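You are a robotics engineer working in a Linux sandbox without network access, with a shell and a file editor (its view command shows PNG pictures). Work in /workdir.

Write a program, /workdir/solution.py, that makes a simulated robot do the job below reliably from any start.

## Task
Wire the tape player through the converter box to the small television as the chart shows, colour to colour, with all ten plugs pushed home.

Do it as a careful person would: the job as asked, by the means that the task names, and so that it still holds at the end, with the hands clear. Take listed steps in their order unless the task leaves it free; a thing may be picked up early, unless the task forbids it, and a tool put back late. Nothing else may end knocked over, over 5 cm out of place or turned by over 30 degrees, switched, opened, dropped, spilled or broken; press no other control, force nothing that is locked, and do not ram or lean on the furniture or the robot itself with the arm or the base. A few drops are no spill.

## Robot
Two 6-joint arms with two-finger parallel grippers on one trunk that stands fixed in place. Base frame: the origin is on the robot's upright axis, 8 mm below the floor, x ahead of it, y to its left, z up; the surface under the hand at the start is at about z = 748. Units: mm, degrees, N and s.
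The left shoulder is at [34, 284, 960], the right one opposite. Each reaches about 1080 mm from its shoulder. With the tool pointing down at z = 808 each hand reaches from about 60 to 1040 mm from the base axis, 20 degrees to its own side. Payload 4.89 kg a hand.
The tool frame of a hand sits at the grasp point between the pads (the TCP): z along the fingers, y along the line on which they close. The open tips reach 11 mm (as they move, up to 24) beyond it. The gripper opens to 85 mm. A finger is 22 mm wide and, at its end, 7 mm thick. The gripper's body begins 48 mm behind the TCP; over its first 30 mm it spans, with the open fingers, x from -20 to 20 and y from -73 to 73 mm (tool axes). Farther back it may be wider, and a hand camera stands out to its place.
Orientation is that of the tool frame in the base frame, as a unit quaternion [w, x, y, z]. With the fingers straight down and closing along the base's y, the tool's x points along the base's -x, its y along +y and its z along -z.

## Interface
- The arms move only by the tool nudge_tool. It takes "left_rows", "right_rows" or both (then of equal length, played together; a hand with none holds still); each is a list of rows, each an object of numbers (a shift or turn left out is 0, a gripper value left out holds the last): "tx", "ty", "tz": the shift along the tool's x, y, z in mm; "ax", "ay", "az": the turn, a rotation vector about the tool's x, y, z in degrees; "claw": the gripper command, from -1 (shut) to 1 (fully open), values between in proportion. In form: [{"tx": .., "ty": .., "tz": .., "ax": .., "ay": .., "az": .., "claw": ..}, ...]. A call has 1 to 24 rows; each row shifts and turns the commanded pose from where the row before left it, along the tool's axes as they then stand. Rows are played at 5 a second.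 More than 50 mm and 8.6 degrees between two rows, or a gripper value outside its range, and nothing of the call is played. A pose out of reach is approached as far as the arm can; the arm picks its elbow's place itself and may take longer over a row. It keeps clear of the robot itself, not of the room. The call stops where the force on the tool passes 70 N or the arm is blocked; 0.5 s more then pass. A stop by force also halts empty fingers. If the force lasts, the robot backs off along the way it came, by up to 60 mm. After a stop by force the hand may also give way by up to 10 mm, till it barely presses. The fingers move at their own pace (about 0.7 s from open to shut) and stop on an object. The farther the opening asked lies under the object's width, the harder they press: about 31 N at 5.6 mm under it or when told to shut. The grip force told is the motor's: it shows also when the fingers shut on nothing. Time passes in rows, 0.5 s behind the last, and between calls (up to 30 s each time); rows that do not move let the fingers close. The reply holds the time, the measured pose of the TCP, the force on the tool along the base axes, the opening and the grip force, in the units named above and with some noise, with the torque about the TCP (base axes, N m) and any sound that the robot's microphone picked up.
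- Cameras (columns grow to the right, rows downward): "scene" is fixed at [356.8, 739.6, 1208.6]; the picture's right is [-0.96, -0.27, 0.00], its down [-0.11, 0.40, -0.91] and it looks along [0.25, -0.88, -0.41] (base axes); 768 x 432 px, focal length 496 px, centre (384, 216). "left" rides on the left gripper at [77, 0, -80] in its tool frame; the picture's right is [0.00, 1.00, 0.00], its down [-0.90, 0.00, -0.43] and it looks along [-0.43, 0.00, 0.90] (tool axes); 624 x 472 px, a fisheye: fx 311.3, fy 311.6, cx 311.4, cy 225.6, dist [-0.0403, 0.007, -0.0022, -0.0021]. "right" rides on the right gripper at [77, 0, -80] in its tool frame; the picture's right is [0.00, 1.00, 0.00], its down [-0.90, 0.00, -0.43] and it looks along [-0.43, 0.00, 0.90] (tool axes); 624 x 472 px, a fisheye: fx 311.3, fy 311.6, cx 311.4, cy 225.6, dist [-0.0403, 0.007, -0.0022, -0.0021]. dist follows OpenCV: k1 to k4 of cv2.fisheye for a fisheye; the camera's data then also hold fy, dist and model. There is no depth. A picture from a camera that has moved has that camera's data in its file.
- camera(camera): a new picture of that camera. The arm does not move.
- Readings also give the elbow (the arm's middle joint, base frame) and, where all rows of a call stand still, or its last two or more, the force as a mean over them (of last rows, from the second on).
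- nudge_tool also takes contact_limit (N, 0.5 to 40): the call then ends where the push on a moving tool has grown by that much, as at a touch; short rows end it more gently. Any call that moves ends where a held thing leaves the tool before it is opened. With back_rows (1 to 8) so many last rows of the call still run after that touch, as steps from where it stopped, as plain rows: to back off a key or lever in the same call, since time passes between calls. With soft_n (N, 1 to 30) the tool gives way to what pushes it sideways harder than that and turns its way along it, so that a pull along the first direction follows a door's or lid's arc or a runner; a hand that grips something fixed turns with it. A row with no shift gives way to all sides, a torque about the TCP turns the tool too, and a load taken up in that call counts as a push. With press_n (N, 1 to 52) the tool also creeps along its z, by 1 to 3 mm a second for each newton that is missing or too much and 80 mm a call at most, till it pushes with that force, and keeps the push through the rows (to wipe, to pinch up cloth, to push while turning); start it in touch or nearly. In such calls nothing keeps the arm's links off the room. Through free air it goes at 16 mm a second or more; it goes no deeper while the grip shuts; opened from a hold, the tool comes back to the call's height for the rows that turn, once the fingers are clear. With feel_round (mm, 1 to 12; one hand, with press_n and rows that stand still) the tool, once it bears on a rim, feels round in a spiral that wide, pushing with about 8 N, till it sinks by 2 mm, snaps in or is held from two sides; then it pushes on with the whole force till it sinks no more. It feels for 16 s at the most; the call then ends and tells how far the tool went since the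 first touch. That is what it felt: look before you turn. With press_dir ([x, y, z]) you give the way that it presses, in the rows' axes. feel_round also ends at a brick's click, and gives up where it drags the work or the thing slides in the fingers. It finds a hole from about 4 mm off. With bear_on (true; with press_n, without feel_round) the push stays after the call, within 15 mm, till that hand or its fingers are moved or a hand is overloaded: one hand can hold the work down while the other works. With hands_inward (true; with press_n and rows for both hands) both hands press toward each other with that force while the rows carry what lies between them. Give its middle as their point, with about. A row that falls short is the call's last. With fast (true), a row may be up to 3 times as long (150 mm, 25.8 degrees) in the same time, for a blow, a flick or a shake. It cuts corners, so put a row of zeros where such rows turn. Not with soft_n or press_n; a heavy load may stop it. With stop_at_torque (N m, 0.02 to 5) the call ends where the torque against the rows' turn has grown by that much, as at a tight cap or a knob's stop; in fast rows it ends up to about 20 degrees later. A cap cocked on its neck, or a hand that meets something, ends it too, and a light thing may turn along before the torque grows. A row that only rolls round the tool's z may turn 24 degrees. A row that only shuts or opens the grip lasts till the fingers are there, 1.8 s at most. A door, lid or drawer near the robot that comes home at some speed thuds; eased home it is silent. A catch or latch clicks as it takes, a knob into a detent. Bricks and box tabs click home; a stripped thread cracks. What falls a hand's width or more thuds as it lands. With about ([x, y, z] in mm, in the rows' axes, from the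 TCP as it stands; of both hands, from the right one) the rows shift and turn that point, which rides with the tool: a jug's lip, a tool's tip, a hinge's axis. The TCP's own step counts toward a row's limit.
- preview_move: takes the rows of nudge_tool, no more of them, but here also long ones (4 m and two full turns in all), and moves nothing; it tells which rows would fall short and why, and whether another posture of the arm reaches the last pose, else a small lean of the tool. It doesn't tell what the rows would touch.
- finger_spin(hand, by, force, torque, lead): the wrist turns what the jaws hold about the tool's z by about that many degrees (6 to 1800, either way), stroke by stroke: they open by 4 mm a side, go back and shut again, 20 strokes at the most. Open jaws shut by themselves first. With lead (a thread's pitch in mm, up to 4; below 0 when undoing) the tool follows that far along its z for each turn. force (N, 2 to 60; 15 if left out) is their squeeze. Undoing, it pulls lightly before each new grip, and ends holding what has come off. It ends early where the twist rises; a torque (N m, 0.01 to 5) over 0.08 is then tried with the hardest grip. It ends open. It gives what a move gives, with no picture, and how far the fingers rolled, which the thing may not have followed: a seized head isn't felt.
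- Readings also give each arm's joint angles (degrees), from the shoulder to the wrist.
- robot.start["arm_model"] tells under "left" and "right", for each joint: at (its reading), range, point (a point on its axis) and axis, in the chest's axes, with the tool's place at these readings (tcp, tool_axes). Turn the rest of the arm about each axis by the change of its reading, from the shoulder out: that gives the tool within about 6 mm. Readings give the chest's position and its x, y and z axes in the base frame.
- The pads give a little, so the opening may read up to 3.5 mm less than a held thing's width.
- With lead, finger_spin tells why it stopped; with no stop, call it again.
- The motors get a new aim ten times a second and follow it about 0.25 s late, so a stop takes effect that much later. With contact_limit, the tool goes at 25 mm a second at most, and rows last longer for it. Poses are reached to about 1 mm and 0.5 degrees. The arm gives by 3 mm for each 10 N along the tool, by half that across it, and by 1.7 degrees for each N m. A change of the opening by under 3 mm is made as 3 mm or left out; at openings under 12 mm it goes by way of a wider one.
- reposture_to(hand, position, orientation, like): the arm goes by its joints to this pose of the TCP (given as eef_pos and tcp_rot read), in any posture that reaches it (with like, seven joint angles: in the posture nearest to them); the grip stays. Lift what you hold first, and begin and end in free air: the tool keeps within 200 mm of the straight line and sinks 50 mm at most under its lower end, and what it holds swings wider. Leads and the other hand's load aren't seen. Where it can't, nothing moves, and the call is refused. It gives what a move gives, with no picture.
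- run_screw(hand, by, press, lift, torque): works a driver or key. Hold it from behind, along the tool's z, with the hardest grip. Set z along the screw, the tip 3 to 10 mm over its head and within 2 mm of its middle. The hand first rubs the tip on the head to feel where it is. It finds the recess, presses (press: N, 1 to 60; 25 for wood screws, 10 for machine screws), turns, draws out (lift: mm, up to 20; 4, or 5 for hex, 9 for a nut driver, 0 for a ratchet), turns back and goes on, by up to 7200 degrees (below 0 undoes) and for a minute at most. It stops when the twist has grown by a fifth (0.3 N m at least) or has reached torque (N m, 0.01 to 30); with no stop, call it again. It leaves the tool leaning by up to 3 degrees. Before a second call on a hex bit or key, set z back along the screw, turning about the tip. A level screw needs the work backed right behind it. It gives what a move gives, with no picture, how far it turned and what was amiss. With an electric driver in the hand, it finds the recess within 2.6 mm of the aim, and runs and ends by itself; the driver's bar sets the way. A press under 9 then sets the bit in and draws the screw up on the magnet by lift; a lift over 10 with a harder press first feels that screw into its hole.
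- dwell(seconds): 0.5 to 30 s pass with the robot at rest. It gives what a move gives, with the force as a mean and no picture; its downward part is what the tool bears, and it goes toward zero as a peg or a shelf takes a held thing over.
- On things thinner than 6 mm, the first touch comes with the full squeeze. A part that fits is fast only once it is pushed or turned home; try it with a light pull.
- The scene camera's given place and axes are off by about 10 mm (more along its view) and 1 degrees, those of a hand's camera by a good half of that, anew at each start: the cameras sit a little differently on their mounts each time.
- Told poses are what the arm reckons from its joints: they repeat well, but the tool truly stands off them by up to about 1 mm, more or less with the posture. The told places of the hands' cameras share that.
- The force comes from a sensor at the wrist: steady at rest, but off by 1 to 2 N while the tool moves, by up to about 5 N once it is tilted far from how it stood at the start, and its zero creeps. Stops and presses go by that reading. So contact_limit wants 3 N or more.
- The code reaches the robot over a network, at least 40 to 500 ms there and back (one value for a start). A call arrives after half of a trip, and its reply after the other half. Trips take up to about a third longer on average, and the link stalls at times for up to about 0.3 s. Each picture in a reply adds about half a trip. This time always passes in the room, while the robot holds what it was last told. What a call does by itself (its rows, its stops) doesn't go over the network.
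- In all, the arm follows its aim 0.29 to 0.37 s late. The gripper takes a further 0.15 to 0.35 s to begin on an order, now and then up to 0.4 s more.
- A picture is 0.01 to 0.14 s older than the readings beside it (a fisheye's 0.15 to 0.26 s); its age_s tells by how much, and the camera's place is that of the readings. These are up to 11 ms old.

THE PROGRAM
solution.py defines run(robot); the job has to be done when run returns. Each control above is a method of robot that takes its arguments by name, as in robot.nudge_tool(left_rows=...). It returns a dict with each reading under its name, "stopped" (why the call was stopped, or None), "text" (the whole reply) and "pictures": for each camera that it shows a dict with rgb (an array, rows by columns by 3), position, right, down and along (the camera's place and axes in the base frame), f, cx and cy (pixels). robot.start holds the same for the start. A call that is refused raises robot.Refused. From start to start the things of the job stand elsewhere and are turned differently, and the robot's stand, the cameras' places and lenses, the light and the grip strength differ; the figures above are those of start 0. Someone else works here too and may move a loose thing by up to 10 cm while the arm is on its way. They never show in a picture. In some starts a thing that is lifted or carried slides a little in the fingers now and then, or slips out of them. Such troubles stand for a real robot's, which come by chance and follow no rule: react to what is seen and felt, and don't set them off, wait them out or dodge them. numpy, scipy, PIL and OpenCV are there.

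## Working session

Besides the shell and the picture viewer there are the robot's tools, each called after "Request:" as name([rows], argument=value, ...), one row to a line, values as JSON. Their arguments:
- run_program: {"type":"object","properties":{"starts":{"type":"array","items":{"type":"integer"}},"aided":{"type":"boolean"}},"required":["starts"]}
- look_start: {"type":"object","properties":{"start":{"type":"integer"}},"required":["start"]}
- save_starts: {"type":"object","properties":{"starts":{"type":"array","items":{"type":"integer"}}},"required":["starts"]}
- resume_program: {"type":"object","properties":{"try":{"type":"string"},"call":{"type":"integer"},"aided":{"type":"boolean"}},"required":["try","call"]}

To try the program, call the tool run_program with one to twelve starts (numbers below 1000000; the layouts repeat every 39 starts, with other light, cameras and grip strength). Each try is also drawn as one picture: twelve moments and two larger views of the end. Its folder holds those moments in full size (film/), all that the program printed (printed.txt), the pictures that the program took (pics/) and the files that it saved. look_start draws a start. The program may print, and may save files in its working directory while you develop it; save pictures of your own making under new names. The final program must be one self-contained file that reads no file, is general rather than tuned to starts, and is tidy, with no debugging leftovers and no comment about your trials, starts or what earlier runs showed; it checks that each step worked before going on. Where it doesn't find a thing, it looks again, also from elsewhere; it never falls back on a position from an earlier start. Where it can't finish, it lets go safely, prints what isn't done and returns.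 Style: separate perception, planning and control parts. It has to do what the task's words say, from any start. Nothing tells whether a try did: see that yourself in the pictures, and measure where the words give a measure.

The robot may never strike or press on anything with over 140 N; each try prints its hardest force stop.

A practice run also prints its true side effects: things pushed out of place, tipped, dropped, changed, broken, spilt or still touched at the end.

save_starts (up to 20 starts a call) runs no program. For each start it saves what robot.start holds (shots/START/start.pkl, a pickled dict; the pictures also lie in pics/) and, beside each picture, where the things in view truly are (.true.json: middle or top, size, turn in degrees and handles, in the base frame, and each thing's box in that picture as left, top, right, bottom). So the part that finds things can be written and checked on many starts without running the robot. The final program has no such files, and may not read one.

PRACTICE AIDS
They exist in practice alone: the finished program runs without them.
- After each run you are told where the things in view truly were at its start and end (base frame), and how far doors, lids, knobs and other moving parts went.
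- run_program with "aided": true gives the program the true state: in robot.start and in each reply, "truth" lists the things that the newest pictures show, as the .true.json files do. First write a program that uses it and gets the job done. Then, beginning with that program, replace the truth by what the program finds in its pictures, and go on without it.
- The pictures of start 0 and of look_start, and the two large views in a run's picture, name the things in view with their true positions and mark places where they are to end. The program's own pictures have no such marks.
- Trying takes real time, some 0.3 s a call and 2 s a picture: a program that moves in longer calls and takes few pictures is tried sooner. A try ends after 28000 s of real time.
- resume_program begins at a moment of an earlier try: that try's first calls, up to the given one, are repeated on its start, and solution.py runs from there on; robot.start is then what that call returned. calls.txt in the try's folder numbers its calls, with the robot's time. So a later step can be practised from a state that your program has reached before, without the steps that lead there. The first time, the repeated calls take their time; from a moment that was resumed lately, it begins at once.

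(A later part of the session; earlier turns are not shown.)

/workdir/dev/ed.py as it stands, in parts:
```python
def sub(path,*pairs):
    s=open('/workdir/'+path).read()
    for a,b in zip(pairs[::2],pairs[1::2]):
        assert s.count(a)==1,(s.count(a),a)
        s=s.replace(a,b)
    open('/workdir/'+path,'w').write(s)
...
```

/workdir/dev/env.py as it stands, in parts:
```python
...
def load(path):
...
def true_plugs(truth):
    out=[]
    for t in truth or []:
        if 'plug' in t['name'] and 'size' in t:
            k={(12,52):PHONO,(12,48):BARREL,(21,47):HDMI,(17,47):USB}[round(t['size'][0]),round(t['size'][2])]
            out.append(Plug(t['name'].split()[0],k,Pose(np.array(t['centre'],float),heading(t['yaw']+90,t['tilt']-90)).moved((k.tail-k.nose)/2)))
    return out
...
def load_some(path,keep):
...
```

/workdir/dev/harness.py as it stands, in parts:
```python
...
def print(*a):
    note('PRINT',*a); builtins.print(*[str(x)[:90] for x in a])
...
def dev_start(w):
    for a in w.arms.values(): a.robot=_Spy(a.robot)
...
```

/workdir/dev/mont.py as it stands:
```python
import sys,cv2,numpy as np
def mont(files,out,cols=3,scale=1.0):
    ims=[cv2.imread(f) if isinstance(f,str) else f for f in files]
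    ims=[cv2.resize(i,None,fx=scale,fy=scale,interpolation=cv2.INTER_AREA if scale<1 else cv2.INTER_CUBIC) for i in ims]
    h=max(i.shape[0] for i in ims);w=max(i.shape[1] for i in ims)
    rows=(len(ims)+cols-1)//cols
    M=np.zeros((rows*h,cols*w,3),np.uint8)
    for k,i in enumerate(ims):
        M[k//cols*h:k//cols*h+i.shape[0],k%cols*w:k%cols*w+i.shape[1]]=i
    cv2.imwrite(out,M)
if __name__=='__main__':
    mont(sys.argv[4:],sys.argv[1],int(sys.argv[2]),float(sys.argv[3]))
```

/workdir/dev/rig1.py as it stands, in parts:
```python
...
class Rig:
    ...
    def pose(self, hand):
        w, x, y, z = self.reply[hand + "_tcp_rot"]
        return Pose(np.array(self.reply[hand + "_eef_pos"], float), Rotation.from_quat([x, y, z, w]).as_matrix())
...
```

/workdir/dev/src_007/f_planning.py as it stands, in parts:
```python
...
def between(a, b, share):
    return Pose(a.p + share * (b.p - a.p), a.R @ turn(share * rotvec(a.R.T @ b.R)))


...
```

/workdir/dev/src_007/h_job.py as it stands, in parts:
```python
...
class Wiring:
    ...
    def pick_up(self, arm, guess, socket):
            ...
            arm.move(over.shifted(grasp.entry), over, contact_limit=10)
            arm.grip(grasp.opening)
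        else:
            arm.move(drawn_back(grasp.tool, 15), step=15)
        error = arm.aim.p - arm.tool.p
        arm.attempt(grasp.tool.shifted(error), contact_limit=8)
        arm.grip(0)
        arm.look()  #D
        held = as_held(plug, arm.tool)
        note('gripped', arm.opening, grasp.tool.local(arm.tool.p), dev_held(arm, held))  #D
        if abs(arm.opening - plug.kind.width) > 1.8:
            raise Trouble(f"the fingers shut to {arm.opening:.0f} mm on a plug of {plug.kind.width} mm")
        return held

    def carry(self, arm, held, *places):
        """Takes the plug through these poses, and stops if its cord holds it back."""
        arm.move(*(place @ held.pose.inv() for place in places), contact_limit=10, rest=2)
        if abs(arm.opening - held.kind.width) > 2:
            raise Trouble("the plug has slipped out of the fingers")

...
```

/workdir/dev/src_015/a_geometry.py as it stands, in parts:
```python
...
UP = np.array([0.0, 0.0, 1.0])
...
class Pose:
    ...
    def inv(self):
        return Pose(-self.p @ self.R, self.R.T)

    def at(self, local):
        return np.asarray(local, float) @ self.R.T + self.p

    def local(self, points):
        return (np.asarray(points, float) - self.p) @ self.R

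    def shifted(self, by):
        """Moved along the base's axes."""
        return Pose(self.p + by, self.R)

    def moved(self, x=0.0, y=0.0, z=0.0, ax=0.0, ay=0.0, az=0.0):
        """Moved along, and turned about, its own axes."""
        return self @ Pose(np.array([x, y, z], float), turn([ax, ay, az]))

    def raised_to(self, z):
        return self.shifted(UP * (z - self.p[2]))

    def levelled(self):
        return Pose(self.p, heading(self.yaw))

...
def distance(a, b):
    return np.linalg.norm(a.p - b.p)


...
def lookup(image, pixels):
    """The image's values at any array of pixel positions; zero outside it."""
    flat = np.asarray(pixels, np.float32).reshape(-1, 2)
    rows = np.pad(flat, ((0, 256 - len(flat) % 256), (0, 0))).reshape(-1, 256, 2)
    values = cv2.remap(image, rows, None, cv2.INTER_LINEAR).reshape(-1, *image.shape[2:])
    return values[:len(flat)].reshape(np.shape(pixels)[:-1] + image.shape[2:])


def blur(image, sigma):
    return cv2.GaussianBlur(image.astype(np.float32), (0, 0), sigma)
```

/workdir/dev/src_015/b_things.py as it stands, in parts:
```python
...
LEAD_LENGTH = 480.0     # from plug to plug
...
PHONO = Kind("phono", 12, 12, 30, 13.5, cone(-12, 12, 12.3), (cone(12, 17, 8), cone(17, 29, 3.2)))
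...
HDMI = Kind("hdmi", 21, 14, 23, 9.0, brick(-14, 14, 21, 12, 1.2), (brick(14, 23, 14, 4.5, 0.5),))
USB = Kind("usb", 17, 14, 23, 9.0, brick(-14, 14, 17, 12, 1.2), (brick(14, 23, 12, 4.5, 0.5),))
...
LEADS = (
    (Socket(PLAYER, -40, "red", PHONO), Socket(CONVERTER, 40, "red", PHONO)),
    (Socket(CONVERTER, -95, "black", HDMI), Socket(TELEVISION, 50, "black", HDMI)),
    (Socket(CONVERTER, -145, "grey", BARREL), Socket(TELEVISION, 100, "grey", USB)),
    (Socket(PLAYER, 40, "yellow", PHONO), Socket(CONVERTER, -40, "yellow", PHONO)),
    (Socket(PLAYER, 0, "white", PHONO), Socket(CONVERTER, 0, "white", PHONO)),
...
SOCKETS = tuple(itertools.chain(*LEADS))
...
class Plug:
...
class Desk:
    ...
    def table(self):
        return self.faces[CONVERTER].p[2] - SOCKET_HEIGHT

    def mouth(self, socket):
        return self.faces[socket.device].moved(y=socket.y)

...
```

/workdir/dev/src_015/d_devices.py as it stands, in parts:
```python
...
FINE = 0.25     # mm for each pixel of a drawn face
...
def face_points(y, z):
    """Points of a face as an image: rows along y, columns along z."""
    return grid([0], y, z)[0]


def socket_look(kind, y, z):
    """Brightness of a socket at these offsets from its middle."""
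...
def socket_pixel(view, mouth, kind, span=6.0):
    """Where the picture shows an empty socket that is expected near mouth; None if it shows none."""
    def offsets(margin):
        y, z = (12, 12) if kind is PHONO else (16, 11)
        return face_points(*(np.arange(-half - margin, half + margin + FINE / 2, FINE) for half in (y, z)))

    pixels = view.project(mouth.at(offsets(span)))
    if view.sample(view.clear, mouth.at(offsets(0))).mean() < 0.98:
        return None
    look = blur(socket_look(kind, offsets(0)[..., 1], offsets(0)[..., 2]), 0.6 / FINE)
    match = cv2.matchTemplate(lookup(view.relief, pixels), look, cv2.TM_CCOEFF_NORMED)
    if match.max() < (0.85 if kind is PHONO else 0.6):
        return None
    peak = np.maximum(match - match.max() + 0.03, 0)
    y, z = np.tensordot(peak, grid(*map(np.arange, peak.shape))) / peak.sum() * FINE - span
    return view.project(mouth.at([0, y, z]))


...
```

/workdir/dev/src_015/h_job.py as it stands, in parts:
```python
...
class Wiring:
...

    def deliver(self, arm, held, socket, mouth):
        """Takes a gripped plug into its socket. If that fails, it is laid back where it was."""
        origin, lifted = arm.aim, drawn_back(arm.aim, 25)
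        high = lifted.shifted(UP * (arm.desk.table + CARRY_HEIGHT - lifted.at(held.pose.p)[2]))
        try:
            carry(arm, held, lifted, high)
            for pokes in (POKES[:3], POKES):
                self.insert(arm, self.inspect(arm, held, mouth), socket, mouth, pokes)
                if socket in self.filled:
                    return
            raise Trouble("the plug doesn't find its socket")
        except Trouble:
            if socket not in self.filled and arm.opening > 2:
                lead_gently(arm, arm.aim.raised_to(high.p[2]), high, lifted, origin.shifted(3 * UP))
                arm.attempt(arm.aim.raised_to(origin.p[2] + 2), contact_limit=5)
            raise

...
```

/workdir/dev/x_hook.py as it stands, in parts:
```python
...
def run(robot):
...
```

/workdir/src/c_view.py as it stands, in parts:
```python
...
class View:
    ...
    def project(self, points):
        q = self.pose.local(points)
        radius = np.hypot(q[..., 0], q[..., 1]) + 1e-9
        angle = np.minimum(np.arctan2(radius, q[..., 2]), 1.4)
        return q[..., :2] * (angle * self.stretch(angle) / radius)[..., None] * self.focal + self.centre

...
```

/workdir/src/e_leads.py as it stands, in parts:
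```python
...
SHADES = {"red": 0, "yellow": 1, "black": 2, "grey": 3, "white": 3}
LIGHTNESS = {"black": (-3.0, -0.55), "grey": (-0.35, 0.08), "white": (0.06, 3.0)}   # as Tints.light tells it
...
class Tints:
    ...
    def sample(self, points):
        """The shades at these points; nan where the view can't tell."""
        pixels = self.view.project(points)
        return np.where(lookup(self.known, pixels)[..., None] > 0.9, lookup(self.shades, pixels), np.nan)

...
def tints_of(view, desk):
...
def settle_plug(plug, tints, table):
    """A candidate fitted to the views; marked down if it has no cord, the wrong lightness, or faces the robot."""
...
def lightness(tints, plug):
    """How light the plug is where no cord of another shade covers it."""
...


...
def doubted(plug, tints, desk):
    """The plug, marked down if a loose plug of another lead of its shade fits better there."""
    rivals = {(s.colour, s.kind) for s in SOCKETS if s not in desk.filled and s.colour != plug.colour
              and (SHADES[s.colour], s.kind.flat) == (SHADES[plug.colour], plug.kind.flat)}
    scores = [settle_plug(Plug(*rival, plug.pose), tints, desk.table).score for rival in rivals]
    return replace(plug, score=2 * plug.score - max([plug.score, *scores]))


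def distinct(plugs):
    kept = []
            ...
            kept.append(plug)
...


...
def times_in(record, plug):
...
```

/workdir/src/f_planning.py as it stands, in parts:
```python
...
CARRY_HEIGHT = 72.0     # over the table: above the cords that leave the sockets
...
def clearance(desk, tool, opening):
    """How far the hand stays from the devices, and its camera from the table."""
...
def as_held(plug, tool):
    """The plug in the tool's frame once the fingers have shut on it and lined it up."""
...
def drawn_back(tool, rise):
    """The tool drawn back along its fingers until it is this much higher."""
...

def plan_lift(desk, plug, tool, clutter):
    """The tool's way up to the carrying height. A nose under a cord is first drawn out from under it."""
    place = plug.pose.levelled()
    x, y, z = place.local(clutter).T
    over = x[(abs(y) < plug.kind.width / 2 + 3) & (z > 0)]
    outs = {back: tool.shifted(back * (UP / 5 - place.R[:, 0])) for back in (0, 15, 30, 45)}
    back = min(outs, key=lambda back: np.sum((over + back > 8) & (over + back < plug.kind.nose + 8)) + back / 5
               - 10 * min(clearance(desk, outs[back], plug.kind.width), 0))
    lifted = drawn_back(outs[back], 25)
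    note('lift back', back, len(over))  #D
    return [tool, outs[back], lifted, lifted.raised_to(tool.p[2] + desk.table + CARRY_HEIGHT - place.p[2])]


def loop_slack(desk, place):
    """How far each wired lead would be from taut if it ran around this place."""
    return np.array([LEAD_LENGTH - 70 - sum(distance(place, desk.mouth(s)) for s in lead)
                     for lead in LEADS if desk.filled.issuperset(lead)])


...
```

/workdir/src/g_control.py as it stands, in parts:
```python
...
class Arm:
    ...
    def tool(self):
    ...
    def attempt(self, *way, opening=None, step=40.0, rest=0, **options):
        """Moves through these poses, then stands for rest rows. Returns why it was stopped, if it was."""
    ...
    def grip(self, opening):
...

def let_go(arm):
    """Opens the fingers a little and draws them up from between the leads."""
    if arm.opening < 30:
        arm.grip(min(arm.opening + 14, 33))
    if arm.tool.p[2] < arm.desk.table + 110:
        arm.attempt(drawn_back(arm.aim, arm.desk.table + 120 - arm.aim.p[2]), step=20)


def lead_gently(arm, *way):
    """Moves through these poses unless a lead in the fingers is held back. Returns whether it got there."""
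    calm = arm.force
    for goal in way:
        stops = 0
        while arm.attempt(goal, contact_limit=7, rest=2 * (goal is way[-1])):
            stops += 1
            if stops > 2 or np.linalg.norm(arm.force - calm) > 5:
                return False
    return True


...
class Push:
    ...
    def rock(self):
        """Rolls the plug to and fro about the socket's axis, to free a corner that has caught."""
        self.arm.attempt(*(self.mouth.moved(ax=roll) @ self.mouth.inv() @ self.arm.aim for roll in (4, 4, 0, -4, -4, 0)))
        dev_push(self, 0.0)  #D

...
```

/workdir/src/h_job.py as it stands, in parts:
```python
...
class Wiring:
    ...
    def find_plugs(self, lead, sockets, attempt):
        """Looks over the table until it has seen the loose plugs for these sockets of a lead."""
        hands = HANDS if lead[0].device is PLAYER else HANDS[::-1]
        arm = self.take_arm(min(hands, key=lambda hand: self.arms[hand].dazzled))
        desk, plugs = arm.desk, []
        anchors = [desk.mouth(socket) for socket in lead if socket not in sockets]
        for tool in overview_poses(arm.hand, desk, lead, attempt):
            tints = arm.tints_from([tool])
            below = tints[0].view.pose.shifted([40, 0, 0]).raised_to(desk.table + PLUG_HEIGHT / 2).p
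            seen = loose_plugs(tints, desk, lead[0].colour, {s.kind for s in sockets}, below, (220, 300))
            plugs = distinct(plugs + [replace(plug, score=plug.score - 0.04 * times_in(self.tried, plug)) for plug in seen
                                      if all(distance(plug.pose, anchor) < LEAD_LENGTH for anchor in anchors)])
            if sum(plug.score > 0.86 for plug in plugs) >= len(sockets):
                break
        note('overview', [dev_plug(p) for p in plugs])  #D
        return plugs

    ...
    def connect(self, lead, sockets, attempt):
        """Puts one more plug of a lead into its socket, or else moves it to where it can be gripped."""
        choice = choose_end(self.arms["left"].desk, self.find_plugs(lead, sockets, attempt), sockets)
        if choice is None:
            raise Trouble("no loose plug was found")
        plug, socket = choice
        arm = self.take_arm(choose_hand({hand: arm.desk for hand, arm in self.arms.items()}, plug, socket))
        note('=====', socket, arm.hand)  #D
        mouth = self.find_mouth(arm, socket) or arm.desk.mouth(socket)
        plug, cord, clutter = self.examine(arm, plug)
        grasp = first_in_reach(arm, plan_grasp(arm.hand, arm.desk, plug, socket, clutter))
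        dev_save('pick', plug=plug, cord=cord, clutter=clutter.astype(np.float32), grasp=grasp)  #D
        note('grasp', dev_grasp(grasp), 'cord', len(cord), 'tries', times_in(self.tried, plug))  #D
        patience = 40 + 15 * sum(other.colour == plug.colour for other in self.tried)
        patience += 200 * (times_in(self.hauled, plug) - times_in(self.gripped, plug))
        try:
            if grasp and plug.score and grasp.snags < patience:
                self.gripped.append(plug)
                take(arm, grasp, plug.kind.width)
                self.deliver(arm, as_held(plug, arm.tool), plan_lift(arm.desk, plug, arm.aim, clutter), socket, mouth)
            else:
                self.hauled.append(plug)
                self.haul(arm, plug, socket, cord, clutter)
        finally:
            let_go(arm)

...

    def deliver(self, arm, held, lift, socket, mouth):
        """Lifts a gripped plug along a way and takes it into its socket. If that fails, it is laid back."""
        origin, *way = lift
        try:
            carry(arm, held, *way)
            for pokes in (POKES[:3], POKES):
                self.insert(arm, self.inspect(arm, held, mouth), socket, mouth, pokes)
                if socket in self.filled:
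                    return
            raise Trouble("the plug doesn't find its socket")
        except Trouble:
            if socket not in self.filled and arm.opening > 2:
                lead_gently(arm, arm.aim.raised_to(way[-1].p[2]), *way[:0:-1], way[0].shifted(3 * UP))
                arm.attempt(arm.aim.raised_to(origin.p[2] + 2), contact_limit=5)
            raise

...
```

```bash
cd /workdir; W=170 dev/lg 020_start124 | sed -n '18,90p'
```

```text
[186s v33] STOP stopped in row 10 (right hand): contact [-0.2 -0.6 0.8]
[190s v33] braced [0.15 0.63 -0.77] [-0.89 -1.64 -21.08] [-9.99 -5.63 34.1]
[201s v34] push behind home 10.4 6.7 phono [757 236 789] y6 p0 s0.00 err[0.2 -0.1 1.] -0 -1
[206s v34] SHORT right [-2.1 -1.7 26.9] ["right joints allow a turn about the tool's z of"]
[218s v35] overview ['phono [714 -61 753] y-31 p-1 s0.91 err[-2.2 0.2 -0.3] -1 -1']
[218s v35] ===== red plug in the converter left
[225s v37] mouth 1.0 [0.2 0.05 -0.04] 0.0
[236s v41] close ['phono [715 -63 752] y-30 p0 s0.98 err[0. -0.7 -1.1] 0 0']
[236s v41] grasp open 28 snags 0 cost -2 tilt 14 entry None cord 29 tries 1
[248s v42] landed [0.25 0.38 -0.51]
[250s v43] gripped 12.5 [-0.63 -0.24 -0.19]
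[250s v43] lift back 0 588
[269s v45] held 0.97 nose [0.2 -0.1 0.7] TRUE [0.5 1. 1.1] pitch 0 nose [0.5 0.8 1.2]
[269s v45] seat margin 9.202055414138634
[269s v45] across [0. 0. 0. 4.]
[295s v46] push 0 0 home 14.4 TRUE [-0.2 0.6 0.5] pitch 1 nose [-0.2 1.1 0.8]
[328s v51] overview ['hdmi [696 -215 753] y15 p-0 s0.85 WRONG greyusb err[-1.8 -0.9 -0.2] 3 -0', 'hdmi [629 28 753] y33 p2 s0.84 err[6.2 4.3 0.] 14 2', 'hdmi [445 322 753
[328s v51] ===== black plug in the television right
[336s v53] mouth 0.79 [0.64 -0.06 -0.05] 0.0
[347s v57] close ['hdmi [698 -215 751] y14 p3 s0.83 WRONG greyusb err[0.4 -1.2 -1.8] 2 3']
[347s v57] grasp open 37 snags 0 cost -2 tilt 33 entry None cord 22 tries 1
[359s v58] landed [0.78 0.31 0.02]
[361s v59] gripped 17.3 [1.07 0.26 0.07]
[366s v59] PRINT black lead: the fingers shut to 17 mm instead of 21 mm
[389s v64] overview ['hdmi [629 29 753] y34 p2 s0.83 err[6.2 4.6 0.] 15 2', 'hdmi [696 -216 753] y16 p-0 s0.79 WRONG greyusb err[-1.7 -1.3 -0.2] 2 -0', 'hdmi [444 151 752
[389s v64] ===== black plug in the television right
[397s v66] mouth 0.79 [-0.27 -0.35 0.03] -0.0
[408s v70] close ['hdmi [698 -215 751] y15 p3 s0.79 WRONG greyusb err[0.5 -1.7 -2.2] 1 3']
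[408s v70] grasp open 37 snags 0 cost -0 tilt 33 entry None cord 22 tries 2
[408s v70] HAUL open 20.0 snags 0 cost -2 tilt 3 entry None [-38.98 -0.44 -1.2] by [-10.05 57.12 0.] [1.26 0. 23.96]
[420s v71] landed [0.31 -0.23 -0.15]
[421s v72] gripped 2.9 [-0.57 0.09 -0.]
[457s v78] overview ['hdmi [688 -172 753] y4 p-0 s0.86 WRONG greyusb err[-0. -0.3 -0.1] -3 -0', 'hdmi [630 31 753] y40 p2 s0.77 err[8.5 6.8 0.] 21 2', 'hdmi [460 -127 753
[457s v78] ===== black plug in the television right
[465s v80] mouth 0.79 [-0.51 -0.49 -0.02] -0.0
[476s v84] close ['hdmi [688 -173 752] y8 p2 s0.81 WRONG greyusb err[0.3 -1.1 -1.2] 1 2']
[476s v84] grasp open 37 snags 0 cost -2 tilt 32 entry None cord 22 tries 1
[489s v85] landed [-0.46 -0.39 -0.43]
[491s v86] gripped 16.8 [-0.31 -0.48 -0.4]
[495s v86] PRINT black lead: the fingers shut to 17 mm instead of 21 mm
[518s v91] overview ['hdmi [688 -173 753] y4 p-0 s0.83 WRONG greyusb err[0.7 -0.5 -0.2] -4 -0', 'hdmi [633 46 753] y-8 p-0 s0.83 err[0.7 -2. -0.1] -2 -0', 'hdmi [630 31 7
[518s v91] ===== black plug in the television right
[525s v93] mouth 0.79 [-0.27 -0.18 -0.11] 0.1
[536s v97] close ['hdmi [689 -174 751] y9 p1 s0.82 WRONG greyusb err[0.9 -1. -1.6] 1 1']
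[536s v97] grasp open 37 snags 0 cost -2 tilt 31 entry None cord 21 tries 2
[536s v97] HAUL open 20.0 snags 0 cost -2 tilt 3 entry None [-39.07 -0.12 -3.11] by [-5.97 -27.86 0.] [0.96 0. 18.29]
[547s v98] landed [-0.41 -0.05 -0.11]
[549s v99] gripped 2.9 [-0.43 0.04 -0.11]
[585s v105] overview ['hdmi [629 29 753] y35 p2 s0.82 err[6.8 5.3 0.] 16 2', 'hdmi [683 -213 753] y-3 p-1 s0.70 WRONG greyusb err[-0.7 -1.6 -0.2] 4 -1', 'hdmi [468 -620 7
[585s v105] ===== black plug in the converter right
[592s v107] mouth 1.0 [-0.43 -0.23 -0.02] 0.0
[603s v111] close ['hdmi [633 46 752] y-7 p1 s0.81 err[0.9 -1.6 -1.4] -1 1', 'hdmi [631 33 751] y50 p-1 s0.78 err[9.5 8. -2.1] 31 -1']
[603s v111] grasp open 37 snags 74 cost 115 tilt 31 entry [-30. 0. 0.] cord 29 tries 1
[622s v112] landed [0.1 -0.11 -0.21]
[624s v113] gripped 22.4 [-1.12 -0.09 -2.51]
[624s v113] lift back 45 410
[640s v115] held 0.95 nose [-1.5 -0.5 -0.9] TRUE [-11.6 0.2 1.8] pitch 1 nose [-11.6 -1.5 2.2]
[640s v115] seat margin 13.375269941542118
[640s v115] across [0. 0. 0. 1.]
[675s v116] push 0 0 yielding 12.8 TRUE [-11.8 -0. 3.1] pitch -10 nose [-12.1 0.2 -0.8]
[686s v118] mouth 1.0 None 0.0
[692s v120] confirm black plug in the converter empty False 0.52 [-13.8 3.6 -15.1] hdmi [760 -4 789] y2 p0 s0.00 FALSE
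[700s v121] PULL OUT 0.0
[710s v121] PRINT black lead: the black plug in the converter has to be put in again
[712s v122] overview ['hdmi [744 -2 753] y20 p0 s0.97 err[0.9 -1.9 -0.2] -0 0', 'hdmi [655 76 753] y11 p-0 s0.97 err[-0.1 -1.5 -0.2] 1 -0', 'hdmi [683 -212 753] y-10 p-0 
[712s v122] ===== black plug in the television right
[718s v124] mouth 0.79 [-0.39 -0.27 0.07] -0.0
[730s v128] close ['hdmi [744 -2 752] y20 p1 s0.98 err[0.7 -1.8 -0.9] 0 1']
[730s v128] grasp open 37 snags 0 cost -2 tilt 31 entry None cord 29 tries 1
[742s v129] landed [-0.69 -0.05 -0.56]
[744s v130] gripped 20.8 [-0.45 -0.01 -0.35]
[744s v130] lift back 0 0
[762s v132] held 0.97 nose [0.2 0.1 0.1] TRUE [-0.1 0.5 0.2] pitch -1 nose [-0.1 0.7 -0.2]
```

```bash
cd /workdir; cat dev/env.py dev/vv.py; python dev/vv.py 020_start124:46,47,48,53,54,108
```

```text
import glob as _g
for _f in sorted(_g.glob('/workdir/src/*.py')): exec(compile(open(_f).read(),_f,'exec'))
import pickle,glob,sys,time,os
sys.path.insert(0,'/workdir/dev')
from mont import mont
np.set_printoptions(precision=2,suppress=True,linewidth=200)
cal4=pickle.load(open('/workdir/dev/cal4.pkl','rb'))
def n2w(n): return None if n is None else 155*np.exp([n[0]+0.05,0,n[1]-0.06])-3
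def mkview(d): return View(d['rgb'],Pose(*d['told']),Pose(*d['pose']),Pose(*d['tool']),d['opening'],np.array([311.3,311.6]),np.array([311.4,225.6]),np.array([-0.0403,0.007,-0.0022,-0.0021]))
def load(path):
    out=[]
    with open(path+'/views.pkl','rb') as f:
        while True:
            try: d=pickle.load(f)
            except EOFError: break
            if 'png' in d: d['rgb']=cv2.imdecode(d['png'],1)
            d['view']=mkview(d)
            if d.get('faces'): d['desk']=Desk({k:Pose(*d['faces'][k.name]) for k in (CONVERTER,PLAYER,TELEVISION) if k.name in d['faces']},d['white'] if 'white' in d else n2w(d['neutral']),{SOCKETS[i] for i in d.get('filled',[])})
            out.append(d)
    return out
def true_tv(D,z):
    tv=[t for d in D for t in d['truth'] if 'telev' in t['name']][0]
    return Pose(np.array([*tv['centre'][:2],z]),heading(tv['yaw']+90)).moved(-70)
def upright(rgb): return np.ascontiguousarray(rgb[::-1,::-1,::-1])
def load_old(run):
    D=load(run); cal5=pickle.load(open('/workdir/dev/cal5.pkl','rb'))
    for d in D:
        m,f,n=cal5[run.split('_')[1],d['hand']]
        d['view']=replace(d['view'],pose=d['view'].told.moved(*m))
        d['desk']=Desk({k:Pose(*f[k.name]) for k in (CONVERTER,PLAYER,TELEVISION)},n2w(n))
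    return D
def true_plugs(truth):
    out=[]
    for t in truth or []:
        if 'plug' in t['name'] and 'size' in t:
            k={(12,52):PHONO,(12,48):BARREL,(21,47):HDMI,(17,47):USB}[round(t['size'][0]),round(t['size'][2])]
            out.append(Plug(t['name'].split()[0],k,Pose(np.array(t['centre'],float),heading(t['yaw']+90,t['tilt']-90)).moved((k.tail-k.nose)/2)))
    return out
def draw_plug(im,view,plug,col=(0,255,0),k=1,off=(0,0)):
    for part in plug.kind.parts[:-1]:
        c=cv2.convexHull((((view.project(plug.pose.at(part))-off+0.5)*k-0.5)*16).round().astype(np.int32))
        cv2.polylines(im,[c],True,col,1,cv2.LINE_AA,4)
def shade_img(t):
    im=t.shades@np.array([[255,0,0],[200,200,0],[0,60,255],[0,200,120]])
    return (np.clip(im,0,255)*(0.25+0.75*t.known[...,None])+40*(1-t.known[...,None])).astype(np.uint8)
def crop(t,plugs,r=45,k=4,shade=False,at=None):
    c=t.view.project(plugs[0].pose.p if at is None else at).astype(int); o=c-r
    im=shade_img(t) if shade else t.view.rgb
    im=np.pad(im,((300,300),(300,300),(0,0)))[o[1]+300:o[1]+300+2*r,o[0]+300:o[0]+300+2*r]
    im=cv2.resize(im,None,fx=k,fy=k,interpolation=cv2.INTER_CUBIC)
    for p,col in zip(plugs,[(255,255,255),(255,0,255),(0,255,255)]): draw_plug(im,t.view,p,col,k,o)
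    return upright(im)
def items(p):
    f=open(p,'rb')
    while True:
        try: yield pickle.load(f)
        except EOFError: return
KINDS={k.name:k for k in (PHONO,BARREL,HDMI,USB)}
def unplug(x): return Plug(x[1],KINDS[x[2]],Pose(x[3],x[4]),x[5])
def load_some(path,keep):
    out={}
    for i,d in enumerate(items(path+'/views.pkl')):
        if keep(i,d):
            d['rgb']=cv2.imdecode(d['png'],1); d['view']=mkview(d)
            d['desk']=Desk({k:Pose(*d['faces'][k.name]) for k in (CONVERTER,PLAYER,TELEVISION) if k.name in d['faces']},d['white'],{SOCKETS[i] for i in d.get('filled',[])})
            out[i]=d
    return out
# vv.py RUN:i,j,k RUN:i ... -> dev/m.png (scaled)
exec(open('/workdir/dev/env.py').read())
ims=[]
for a in sys.argv[1:]:
    run,idx=a.split(':'); D=load('/workdir/runs/'+run)
    for i in map(int,idx.split(',')):
        im=upright(D[i]['rgb']); cv2.putText(im,f"{run[9:]} {i} {D[i]['tag']} {D[i]['t']:.0f}s",(5,20),0,0.7,(0,255,255),2); ims.append(cv2.resize(im,None,fx=.75,fy=.75,interpolation=cv2.INTER_AREA))
while len(ims)%3 and len(ims)>3: ims.append(ims[0]*0)
cv2.imwrite('/workdir/dev/m.png',np.vstack([np.hstack(ims[i:i+3]) for i in range(0,len(ims),3)]))
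```

View /workdir/dev/m.png

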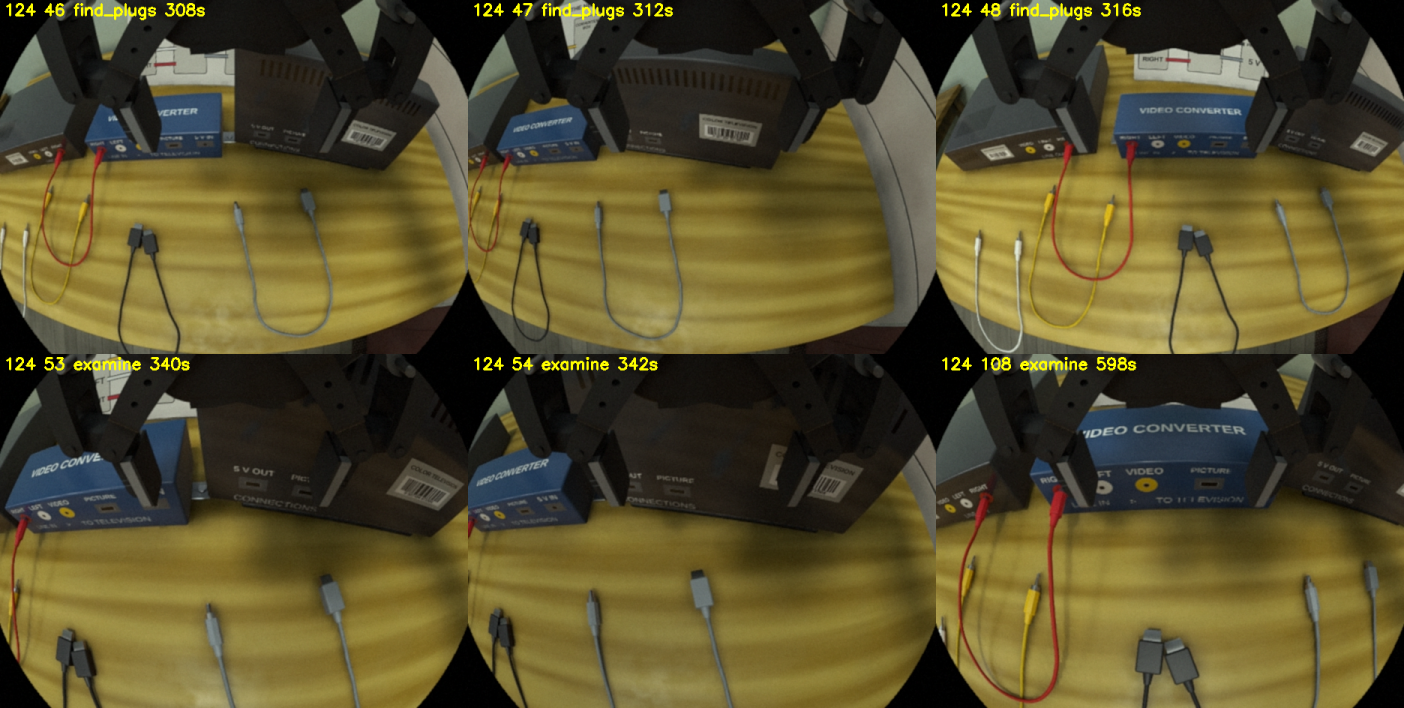

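```bash
cd /workdir; python dev/vv.py 020_start124:112,113,114,115,116,119,120,121,20
```

```text
(no output)
```

View /workdir/dev/m.png

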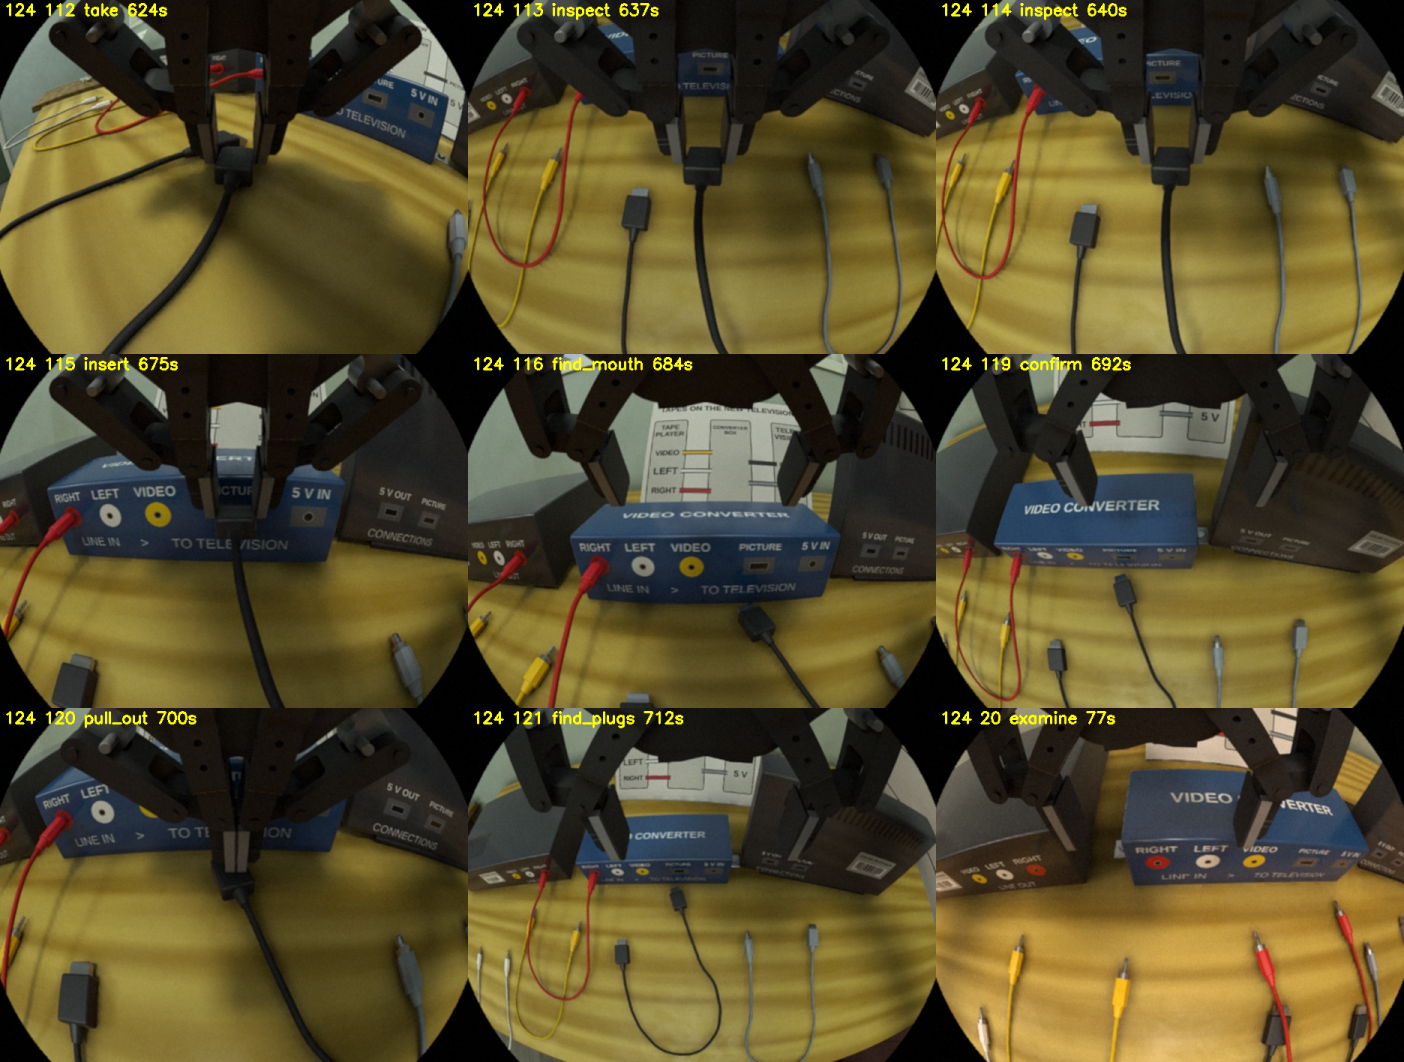

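```bash
cd /workdir; cp -r src dev/src_020; cat dev/ed.py; cat runs/021_start140/printed.txt; cat > /tmp/e1.py <<'EOF'
exec(open('/workdir/dev/ed.py').read())
sub('src/g_control.py',
'''def let_go(arm):
    """Opens the fingers a little and draws them up from between the leads."""
    if arm.opening < 30:
        arm.grip(min(arm.opening + 14, 33))
    if arm.tool.p[2] < arm.desk.table + 110:
        arm.attempt(drawn_back(arm.aim, arm.desk.table + 120 - arm.aim.p[2]), step=20)
''',
'''def give_way(arm, pull):
    """Follows the pull of a taut cord, so that it goes slack."""
    arm.attempt(arm.aim.shifted(np.clip(4 * pull, -20, 20) * (1, 1, 0)), contact_limit=8 + min(np.linalg.norm(pull), 30))
    note('gave way', pull, arm.force)  #D


def let_go(arm):
    """Opens the fingers a little and draws them up from between the leads."""
    if arm.opening < 30:
        arm.grip(min(arm.opening + 14, 33))
    for limit in (7, 7, 12, 20, 40):
        if not arm.attempt(*plan_release(arm.desk, arm.aim), contact_limit=limit):
            return
        give_way(arm, arm.force)
''',
'''            if stops > 2 or np.linalg.norm(arm.force - calm) > 5:
                return False
''',
'''            if stops > 2 or np.linalg.norm(arm.force - calm) > 5:
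                give_way(arm, arm.force - calm)
                return False
''',
'''        self.arm.attempt(*(self.mouth.moved(ax=roll) @ self.mouth.inv() @ self.arm.aim for roll in (4, 4, 0, -4, -4, 0)))
''',
'''        tool = self.mouth.inv() @ self.arm.aim
        self.arm.attempt(*(self.mouth.moved(ax=roll) @ tool for roll in (4, 4, 0, -4, -4, 0)))
''')
sub('src/f_planning.py',
'''def loop_slack(desk, place):''',
'''def plan_release(desk, tool):
    """The empty hand's way up. Where there is room it nears the devices, so that a loop around the fingers drops."""
    if tool.p[2] > desk.table + 110:
        return []
    free, top = drawn_back(tool, 10), drawn_back(tool, desk.table + 120 - tool.p[2])
    ahead = tool.shifted([25, 0, 0]).raised_to(top.p[2])
    roomy = all(clearance(desk, between(free, ahead, share), 33) > 15 for share in np.linspace(0, 1, 5))
    return [free, ahead if roomy else top]


def loop_slack(desk, place):''')
sub('src/h_job.py',
'''            plugs = distinct(plugs + [replace(plug, score=plug.score - 0.04 * times_in(self.tried, plug)) for plug in seen
                                      if all(distance(plug.pose, anchor) < LEAD_LENGTH for anchor in anchors)])
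''',
'''            seen = [plug for plug in seen if all(distance(plug.pose, anchor) < LEAD_LENGTH for anchor in anchors)]
            plugs = distinct(plugs + [replace(p, score=p.score - 0.04 * times_in(self.tried, p)) for p in seen])
''')
EOF
python /tmp/e1.py
cat > dev/t38.py <<'EOF'
exec(open('/workdir/dev/env.py').read())
def note(*a): pass
D=load_some('/workdir/runs/020_start124',lambda i,d:i in (46,47,48,53,54,55,56,107,108,109,110,116,117,105,106))
for idx in ([46],[47],[48],[53,54,55,56],[107,108,109,110]):
    desk=D[idx[0]]['desk']; tints=[tints_of(D[i]['view'],desk) for i in idx]
    for p in true_plugs(D[idx[0]]['truth']):
        if p.kind.flat:
            r=[settle_plug(Plug(c,k,p.pose),tints,desk.table) for c,k in (('black',HDMI),('grey',USB))]
            print(idx,p.colour,[(round(q.score,2),round(float(lightness(tints,q)),2)) for q in r])
s=LEADS[1][0]
for i in (105,106,116,117):
    v=D[i]['view']; print(i,socket_pixel(v,D[i]['desk'].mouth(s),HDMI))
EOF
python dev/t38.py
```

```text
def sub(path,*pairs):
    s=open('/workdir/'+path).read()
    for a,b in zip(pairs[::2],pairs[1::2]):
        assert s.count(a)==1,(s.count(a),a)
        s=s.replace(a,b)
    open('/workdir/'+path,'w').write(s)
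def between(path,a,b,new):
    s=open('/workdir/'+path).read(); assert s.count(a)==1,(s.count(a),a)
    i=s.index(a); j=len(s) if b is None else s.index(b,i+len(a))
    open('/workdir/'+path,'w').write(s[:i]+new+s[j:])
start [669.4  81.6 849.7] [ 33.49  -7.85 -10.67] 25.7
fwd [697.8  87.6 852. ] [-0.02 -0.09 -0.37] 25.9
shut [697.8  87.6 852. ] [-0.01 -0.05 -0.37] 0.0
[46] black [(np.float64(0.74), -0.86), (np.float64(0.36), -0.68)]
[46] black [(np.float64(0.77), -0.82), (np.float64(0.49), -0.75)]
[46] grey [(np.float64(0.78), -0.37), (np.float64(0.96), -0.32)]
[47] black [(np.float64(0.7), -1.22), (np.float64(0.56), -0.91)]
[47] black [(np.float64(0.81), -0.97), (np.float64(0.52), -0.99)]
[47] grey [(np.float64(0.76), -0.31), (np.float64(0.96), -0.07)]
[48] black [(np.float64(0.81), -0.81), (np.float64(0.46), -0.74)]
[48] black [(np.float64(0.71), -0.83), (np.float64(0.44), -0.8)]
[48] grey [(np.float64(0.82), -0.35), (np.float64(0.95), -0.28)]
[53, 54, 55, 56] black [(np.float64(0.68), -1.11), (np.float64(0.29), -0.7)]
[53, 54, 55, 56] black [(np.float64(0.84), -0.9), (np.float64(0.5), -0.65)]
[53, 54, 55, 56] grey [(np.float64(0.83), -0.47), (np.float64(0.98), -0.02)]
[107, 108, 109, 110] black [(np.float64(0.82), -0.82), (np.float64(0.57), -0.5)]
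[107, 108, 109, 110] black [(np.float64(0.73), -0.91), (np.float64(0.63), -0.47)]
[107, 108, 109, 110] grey [(np.float64(0.91), -0.64), (np.float64(0.97), -0.25)]
105 [235.4  188.99]
106 [382.18 188.15]
116 None
117 None
```

```bash
cd /workdir; cat > dev/t39.py <<'EOF'
exec(open('/workdir/dev/env.py').read())
from multiprocessing import Pool
def note(*a): pass
def m(view,mouth,kind,span=6.0):
    def offsets(margin):
        y, z = (12, 12) if kind is PHONO else (16, 11)
        return face_points(*(np.arange(-half - margin, half + margin + FINE / 2, FINE) for half in (y, z)))
    pixels = view.project(mouth.at(offsets(span)))
    if view.sample(view.clear, mouth.at(offsets(0))).mean() < 0.98: return -1
    look = blur(socket_look(kind, offsets(0)[..., 1], offsets(0)[..., 2]), 0.6 / FINE)
    return float(cv2.matchTemplate(lookup(view.relief, pixels), look, cv2.TM_CCOEFF_NORMED).max())
def job(run):
    D=load_some(run,lambda i,d:d['tag']=='find_mouth'); out=[]
    ks=sorted(D)
    for a,b in zip(ks[::2],ks[1::2]):
        desk=D[a]['desk']; mid=between(D[a]['view'].tool,D[b]['view'].tool,.5)
        s=min((s for s in SOCKETS if s.device in desk.faces),key=lambda s:abs(desk.mouth(s).local(mid.p)[1]))
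        if s.kind is PHONO: continue
        out.append((run[-12:],a,s.device.name,s.kind.name,s in desk.filled,[round(m(D[i]['view'],desk.mouth(s),s.kind),2) for i in (a,b)]))
    return out
with Pool(8) as p: R=sum(p.map(job,sorted(glob.glob('/workdir/runs/020_*')+glob.glob('/workdir/runs/016_*')+glob.glob('/workdir/runs/015_*'))),[])
for key in sorted({r[2:5] for r in R}):
    v=np.sort([max(r[5]) for r in R if r[2:5]==key]); print(key,len(v),v[:8],v[-8:])
print([r for r in R if '124' in r[0]])
EOF
nproc; python dev/t39.py
```

```text
2
('converter', 'barrel', False) 41 [0.75 0.76 0.78 0.78 0.79 0.79 0.79 0.79] [0.83 0.83 0.84 0.84 0.84 0.84 0.84 0.86]
('converter', 'barrel', True) 42 [0.29 0.29 0.29 0.3  0.3  0.31 0.31 0.31] [0.35 0.35 0.36 0.37 0.37 0.41 0.46 0.75]
('converter', 'hdmi', False) 46 [0.67 0.7  0.72 0.72 0.72 0.73 0.73 0.73] [0.81 0.81 0.81 0.82 0.82 0.82 0.83 0.84]
('converter', 'hdmi', True) 40 [0.13 0.14 0.15 0.18 0.18 0.19 0.19 0.2 ] [0.25 0.25 0.26 0.26 0.26 0.27 0.29 0.58]
('television', 'hdmi', False) 42 [0.84 0.86 0.87 0.87 0.87 0.87 0.87 0.87] [0.92 0.92 0.92 0.92 0.92 0.93 0.93 0.94]
('television', 'hdmi', True) 41 [0.2  0.2  0.21 0.22 0.22 0.22 0.22 0.22] [0.27 0.27 0.27 0.29 0.29 0.29 0.29 0.31]
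('television', 'usb', False) 57 [0.08 0.08 0.09 0.09 0.09 0.1  0.11 0.11] [0.91 0.92 0.92 0.92 0.93 0.93 0.93 0.94]
('television', 'usb', True) 42 [0.06 0.06 0.06 0.07 0.07 0.07 0.08 0.08] [0.13 0.13 0.13 0.14 0.17 0.2  0.2  0.26]
[('020_start124', 51, 'television', 'hdmi', False, [0.87, 0.88]), ('020_start124', 64, 'television', 'hdmi', False, [0.87, 0.89]), ('020_start124', 78, 'television', 'hdmi', False, [0.86, 0.9]), ('020_start124', 91, 'television', 'hdmi', False, [0.86, 0.92]), ('020_start124', 105, 'converter', 'hdmi', False, [0.68, 0.73]), ('020_start124', 116, 'converter', 'hdmi', True, [0.58, 0.58]), ('020_start124', 122, 'television', 'hdmi', False, [0.87, 0.9]), ('020_start124', 134, 'converter', 'hdmi', False, [0.68, 0.74]), ('020_start124', 146, 'converter', 'barrel', False, [0.76, 0.79]), ('020_start124', 158, 'television', 'usb', False, [0.9, 0.93]), ('020_start124', 246, 'converter', 'hdmi', True, [0.2, 0.21]), ('020_start124', 250, 'converter', 'barrel', True, [0.26, 0.32]), ('020_start124', 254, 'television', 'usb', True, [0.01, 0.08]), ('020_start124', 258, 'television', 'hdmi', True, [0.21, 0.25])]
```

```bash
cd /workdir; cat > /tmp/e2.py <<'EOF'
exec(open('/workdir/dev/ed.py').read())
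sub('src/d_devices.py','(0.85 if kind is PHONO else 0.6)','(0.85 if kind is PHONO else 0.54)')
sub('src/e_leads.py',
'''    """The plug, marked down if a loose plug of another lead of its shade fits better there."""
    rivals = {(s.colour, s.kind) for s in SOCKETS if s not in desk.filled and s.colour != plug.colour
              and (SHADES[s.colour], s.kind.flat) == (SHADES[plug.colour], plug.kind.flat)}
''',
'''    """The plug, marked down if a loose plug that differs from it mainly in lightness fits better there."""
    rivals = {(s.colour, s.kind) for s in SOCKETS if s not in desk.filled and s.colour != plug.colour
              and s.colour in LIGHTNESS and plug.colour in LIGHTNESS and s.kind.flat == plug.kind.flat}
''')
EOF
python /tmp/e2.py; sed -n '485,505p' runs/020_start140/calls.txt | cut -c1-200; W=170 dev/lg 020_start140 | grep -n "v12[0-5]\]" | head -30
```

```text
485 928.1 s camera
486 929.7 s nudge_tool
487 933.5 s nudge_tool
488 935.6 s nudge_tool
489 937.8 s nudge_tool
490 939.7 s nudge_tool
491 941.0 s nudge_tool
492 943.1 s nudge_tool
493 943.6 s camera
494 945.9 s nudge_tool
495 949.5 s nudge_tool
496 951.2 s nudge_tool
497 952.9 s nudge_tool
498 954.6 s nudge_tool
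499 958.5 s nudge_tool
500 961.3 s nudge_tool
501 963.6 s nudge_tool
502 965.3 s nudge_tool
503 969.2 s nudge_tool
504 973.5 s nudge_tool
505 974.0 s camera
111:[922s v123] close ['phono [689 82 741] y-9 p0 s0.91 err[-0.3 0.5 0.6] 0 0']
112:[922s v123] grasp open 28 snags 9 cost 22 tilt 8 entry [10. 17.32 0.] cord 21 tries 1
113:[938s v124] STOP stopped in row 1 (right hand): contact [-0.2 0. 1.4]
114:[938s v124] landed first [-0.19 0.1 -2.72]
115:[941s v124] landed [-0.44 0.44 -2.68]
116:[943s v125] gripped 12.0 [-0.74 -0.32 -2.54]
117:[943s v125] lift back 45 92
118:[946s v125] STOP stopped in row 1 (right hand): contact [1.8 -1.6 1.2]
119:[946s v125] SHORT right [-34.96 6.68 6.56] ["right joints allow a turn about the tool's z of", 'stopped in row 1 (right hand)']
120:[951s v125] STOP stopped in row 1 (right hand): contact [3.4 -1.6 -1.2]
121:[951s v125] SHORT right [-33.09 7.33 1.45] ["right joints allow a turn about the tool's z of", 'stopped in row 1 (right hand)']
122:[953s v125] STOP stopped in row 1 (right hand): contact [5.2 -2. -1.3]
123:[953s v125] SHORT right [-32.49 6.73 0.85] ["right joints allow a turn about the tool's z of", 'stopped in row 1 (right hand)']
124:[955s v125] STOP stopped in row 1 (right hand): contact [6. -2.5 -1.4]
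125:[955s v125] SHORT right [-31.59 7.33 0.75] ["right joints allow a turn about the tool's z of", 'stopped in row 1 (right hand)']
126:[958s v125] STOP stopped in row 2 (right hand): contact [5. -1.6 -0.1]
127:[964s v125] PRINT white lead: the lead is held back
128:[965s v125] STOP stopped in row 4 (right hand): the force on the tool passed its limit at 83 N (the readings are from after the stop); the commande [-0.7 -0.7 -0.2]
129:[965s v125] SHORT right [-215.4 -481.7 184.8] ["right joints allow a turn about the tool's z of", 'stops so far', 'stopped in row 4 (right hand)']
130:[965s v125] PRINT white lead: stopped in row 4 (right hand): the force on the tool passed its limit at 83 N (the readings are from after the stop); the commanded pose is 
```

```bash
cd /workdir; cat > /tmp/e3.py <<'EOF'
exec(open('/workdir/dev/ed.py').read())
between('src/f_planning.py','def plan_lift(','def plan_release(',
'''def plan_retreat(desk, plug, tool, clutter):
    """Where a tool that has gripped the plug should go to draw its nose out from under other cords."""
    place = plug.pose.levelled()
    x, y, z = place.local(clutter).T
    over = x[(abs(y) < plug.kind.width / 2 + 3) & (z > 0)]
    goals = {back: tool.shifted(back * (UP / 5 - place.R[:, 0])) for back in (0, 15, 30, 45)}
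    back = min(goals, key=lambda back: np.sum((over + back > 8) & (over + back < plug.kind.nose + 8)) + back / 5
               - 10 * min(clearance(desk, goals[back], plug.kind.width), 0))
    note('lift back', back, len(over))  #D
    return goals[back]


def holding_at(desk, tool, held, height):
    """The tool raised or lowered until the plug that it holds is this high over the table."""
    return tool.shifted(UP * (desk.table + height - (tool @ held.pose).p[2]))


''')
sub('src/h_job.py',
'''                self.deliver(arm, as_held(plug, arm.tool), plan_lift(arm.desk, plug, arm.aim, clutter), socket, mouth)
''',
'''                held = as_held(plug, arm.tool)
                lead_gently(arm, plan_retreat(arm.desk, plug, arm.aim, clutter))
                self.deliver(arm, held, socket, mouth)
''',
'''    def deliver(self, arm, held, lift, socket, mouth):
        """Lifts a gripped plug along a way and takes it into its socket. If that fails, it is laid back."""
        origin, *way = lift
        try:
            carry(arm, held, *way)
''',
'''    def deliver(self, arm, held, socket, mouth):
        """Lifts a gripped plug and takes it into its socket. If that fails, it is laid back."""
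        origin, lifted = arm.aim, drawn_back(arm.aim, 25)
        high = holding_at(arm.desk, lifted, held, CARRY_HEIGHT)
        try:
            carry(arm, held, lifted, high)
''',
'''                lead_gently(arm, arm.aim.raised_to(way[-1].p[2]), *way[:0:-1], way[0].shifted(3 * UP))
                arm.attempt(arm.aim.raised_to(origin.p[2] + 2), contact_limit=5)
''',
'''                lead_gently(arm, arm.aim.raised_to(high.p[2]), origin.raised_to(high.p[2]))
                arm.attempt(holding_at(arm.desk, arm.aim, held, 10), contact_limit=5)
''')
EOF
python /tmp/e3.py
cat > dev/x_hook2.py <<'EOF'
def run(robot):
    w=Wiring(robot); dev_start(w)
    import pickle
    def items(p):
        f=open(p,'rb')
        while True:
            try: yield pickle.load(f)
            except EOFError: return
    raise SystemExit
EOF
cat dev/x_jam.py | head -40
```

```text
def run(robot):
    arm=Arm(robot,'left',Desk()); arm.attempt(rest=3)
    inward=heading(yaw_of(-arm.tool.R[:,0]))[:,0]
    note(push(arm,arm.tool.shifted(9*inward),inward,PHONO))
```

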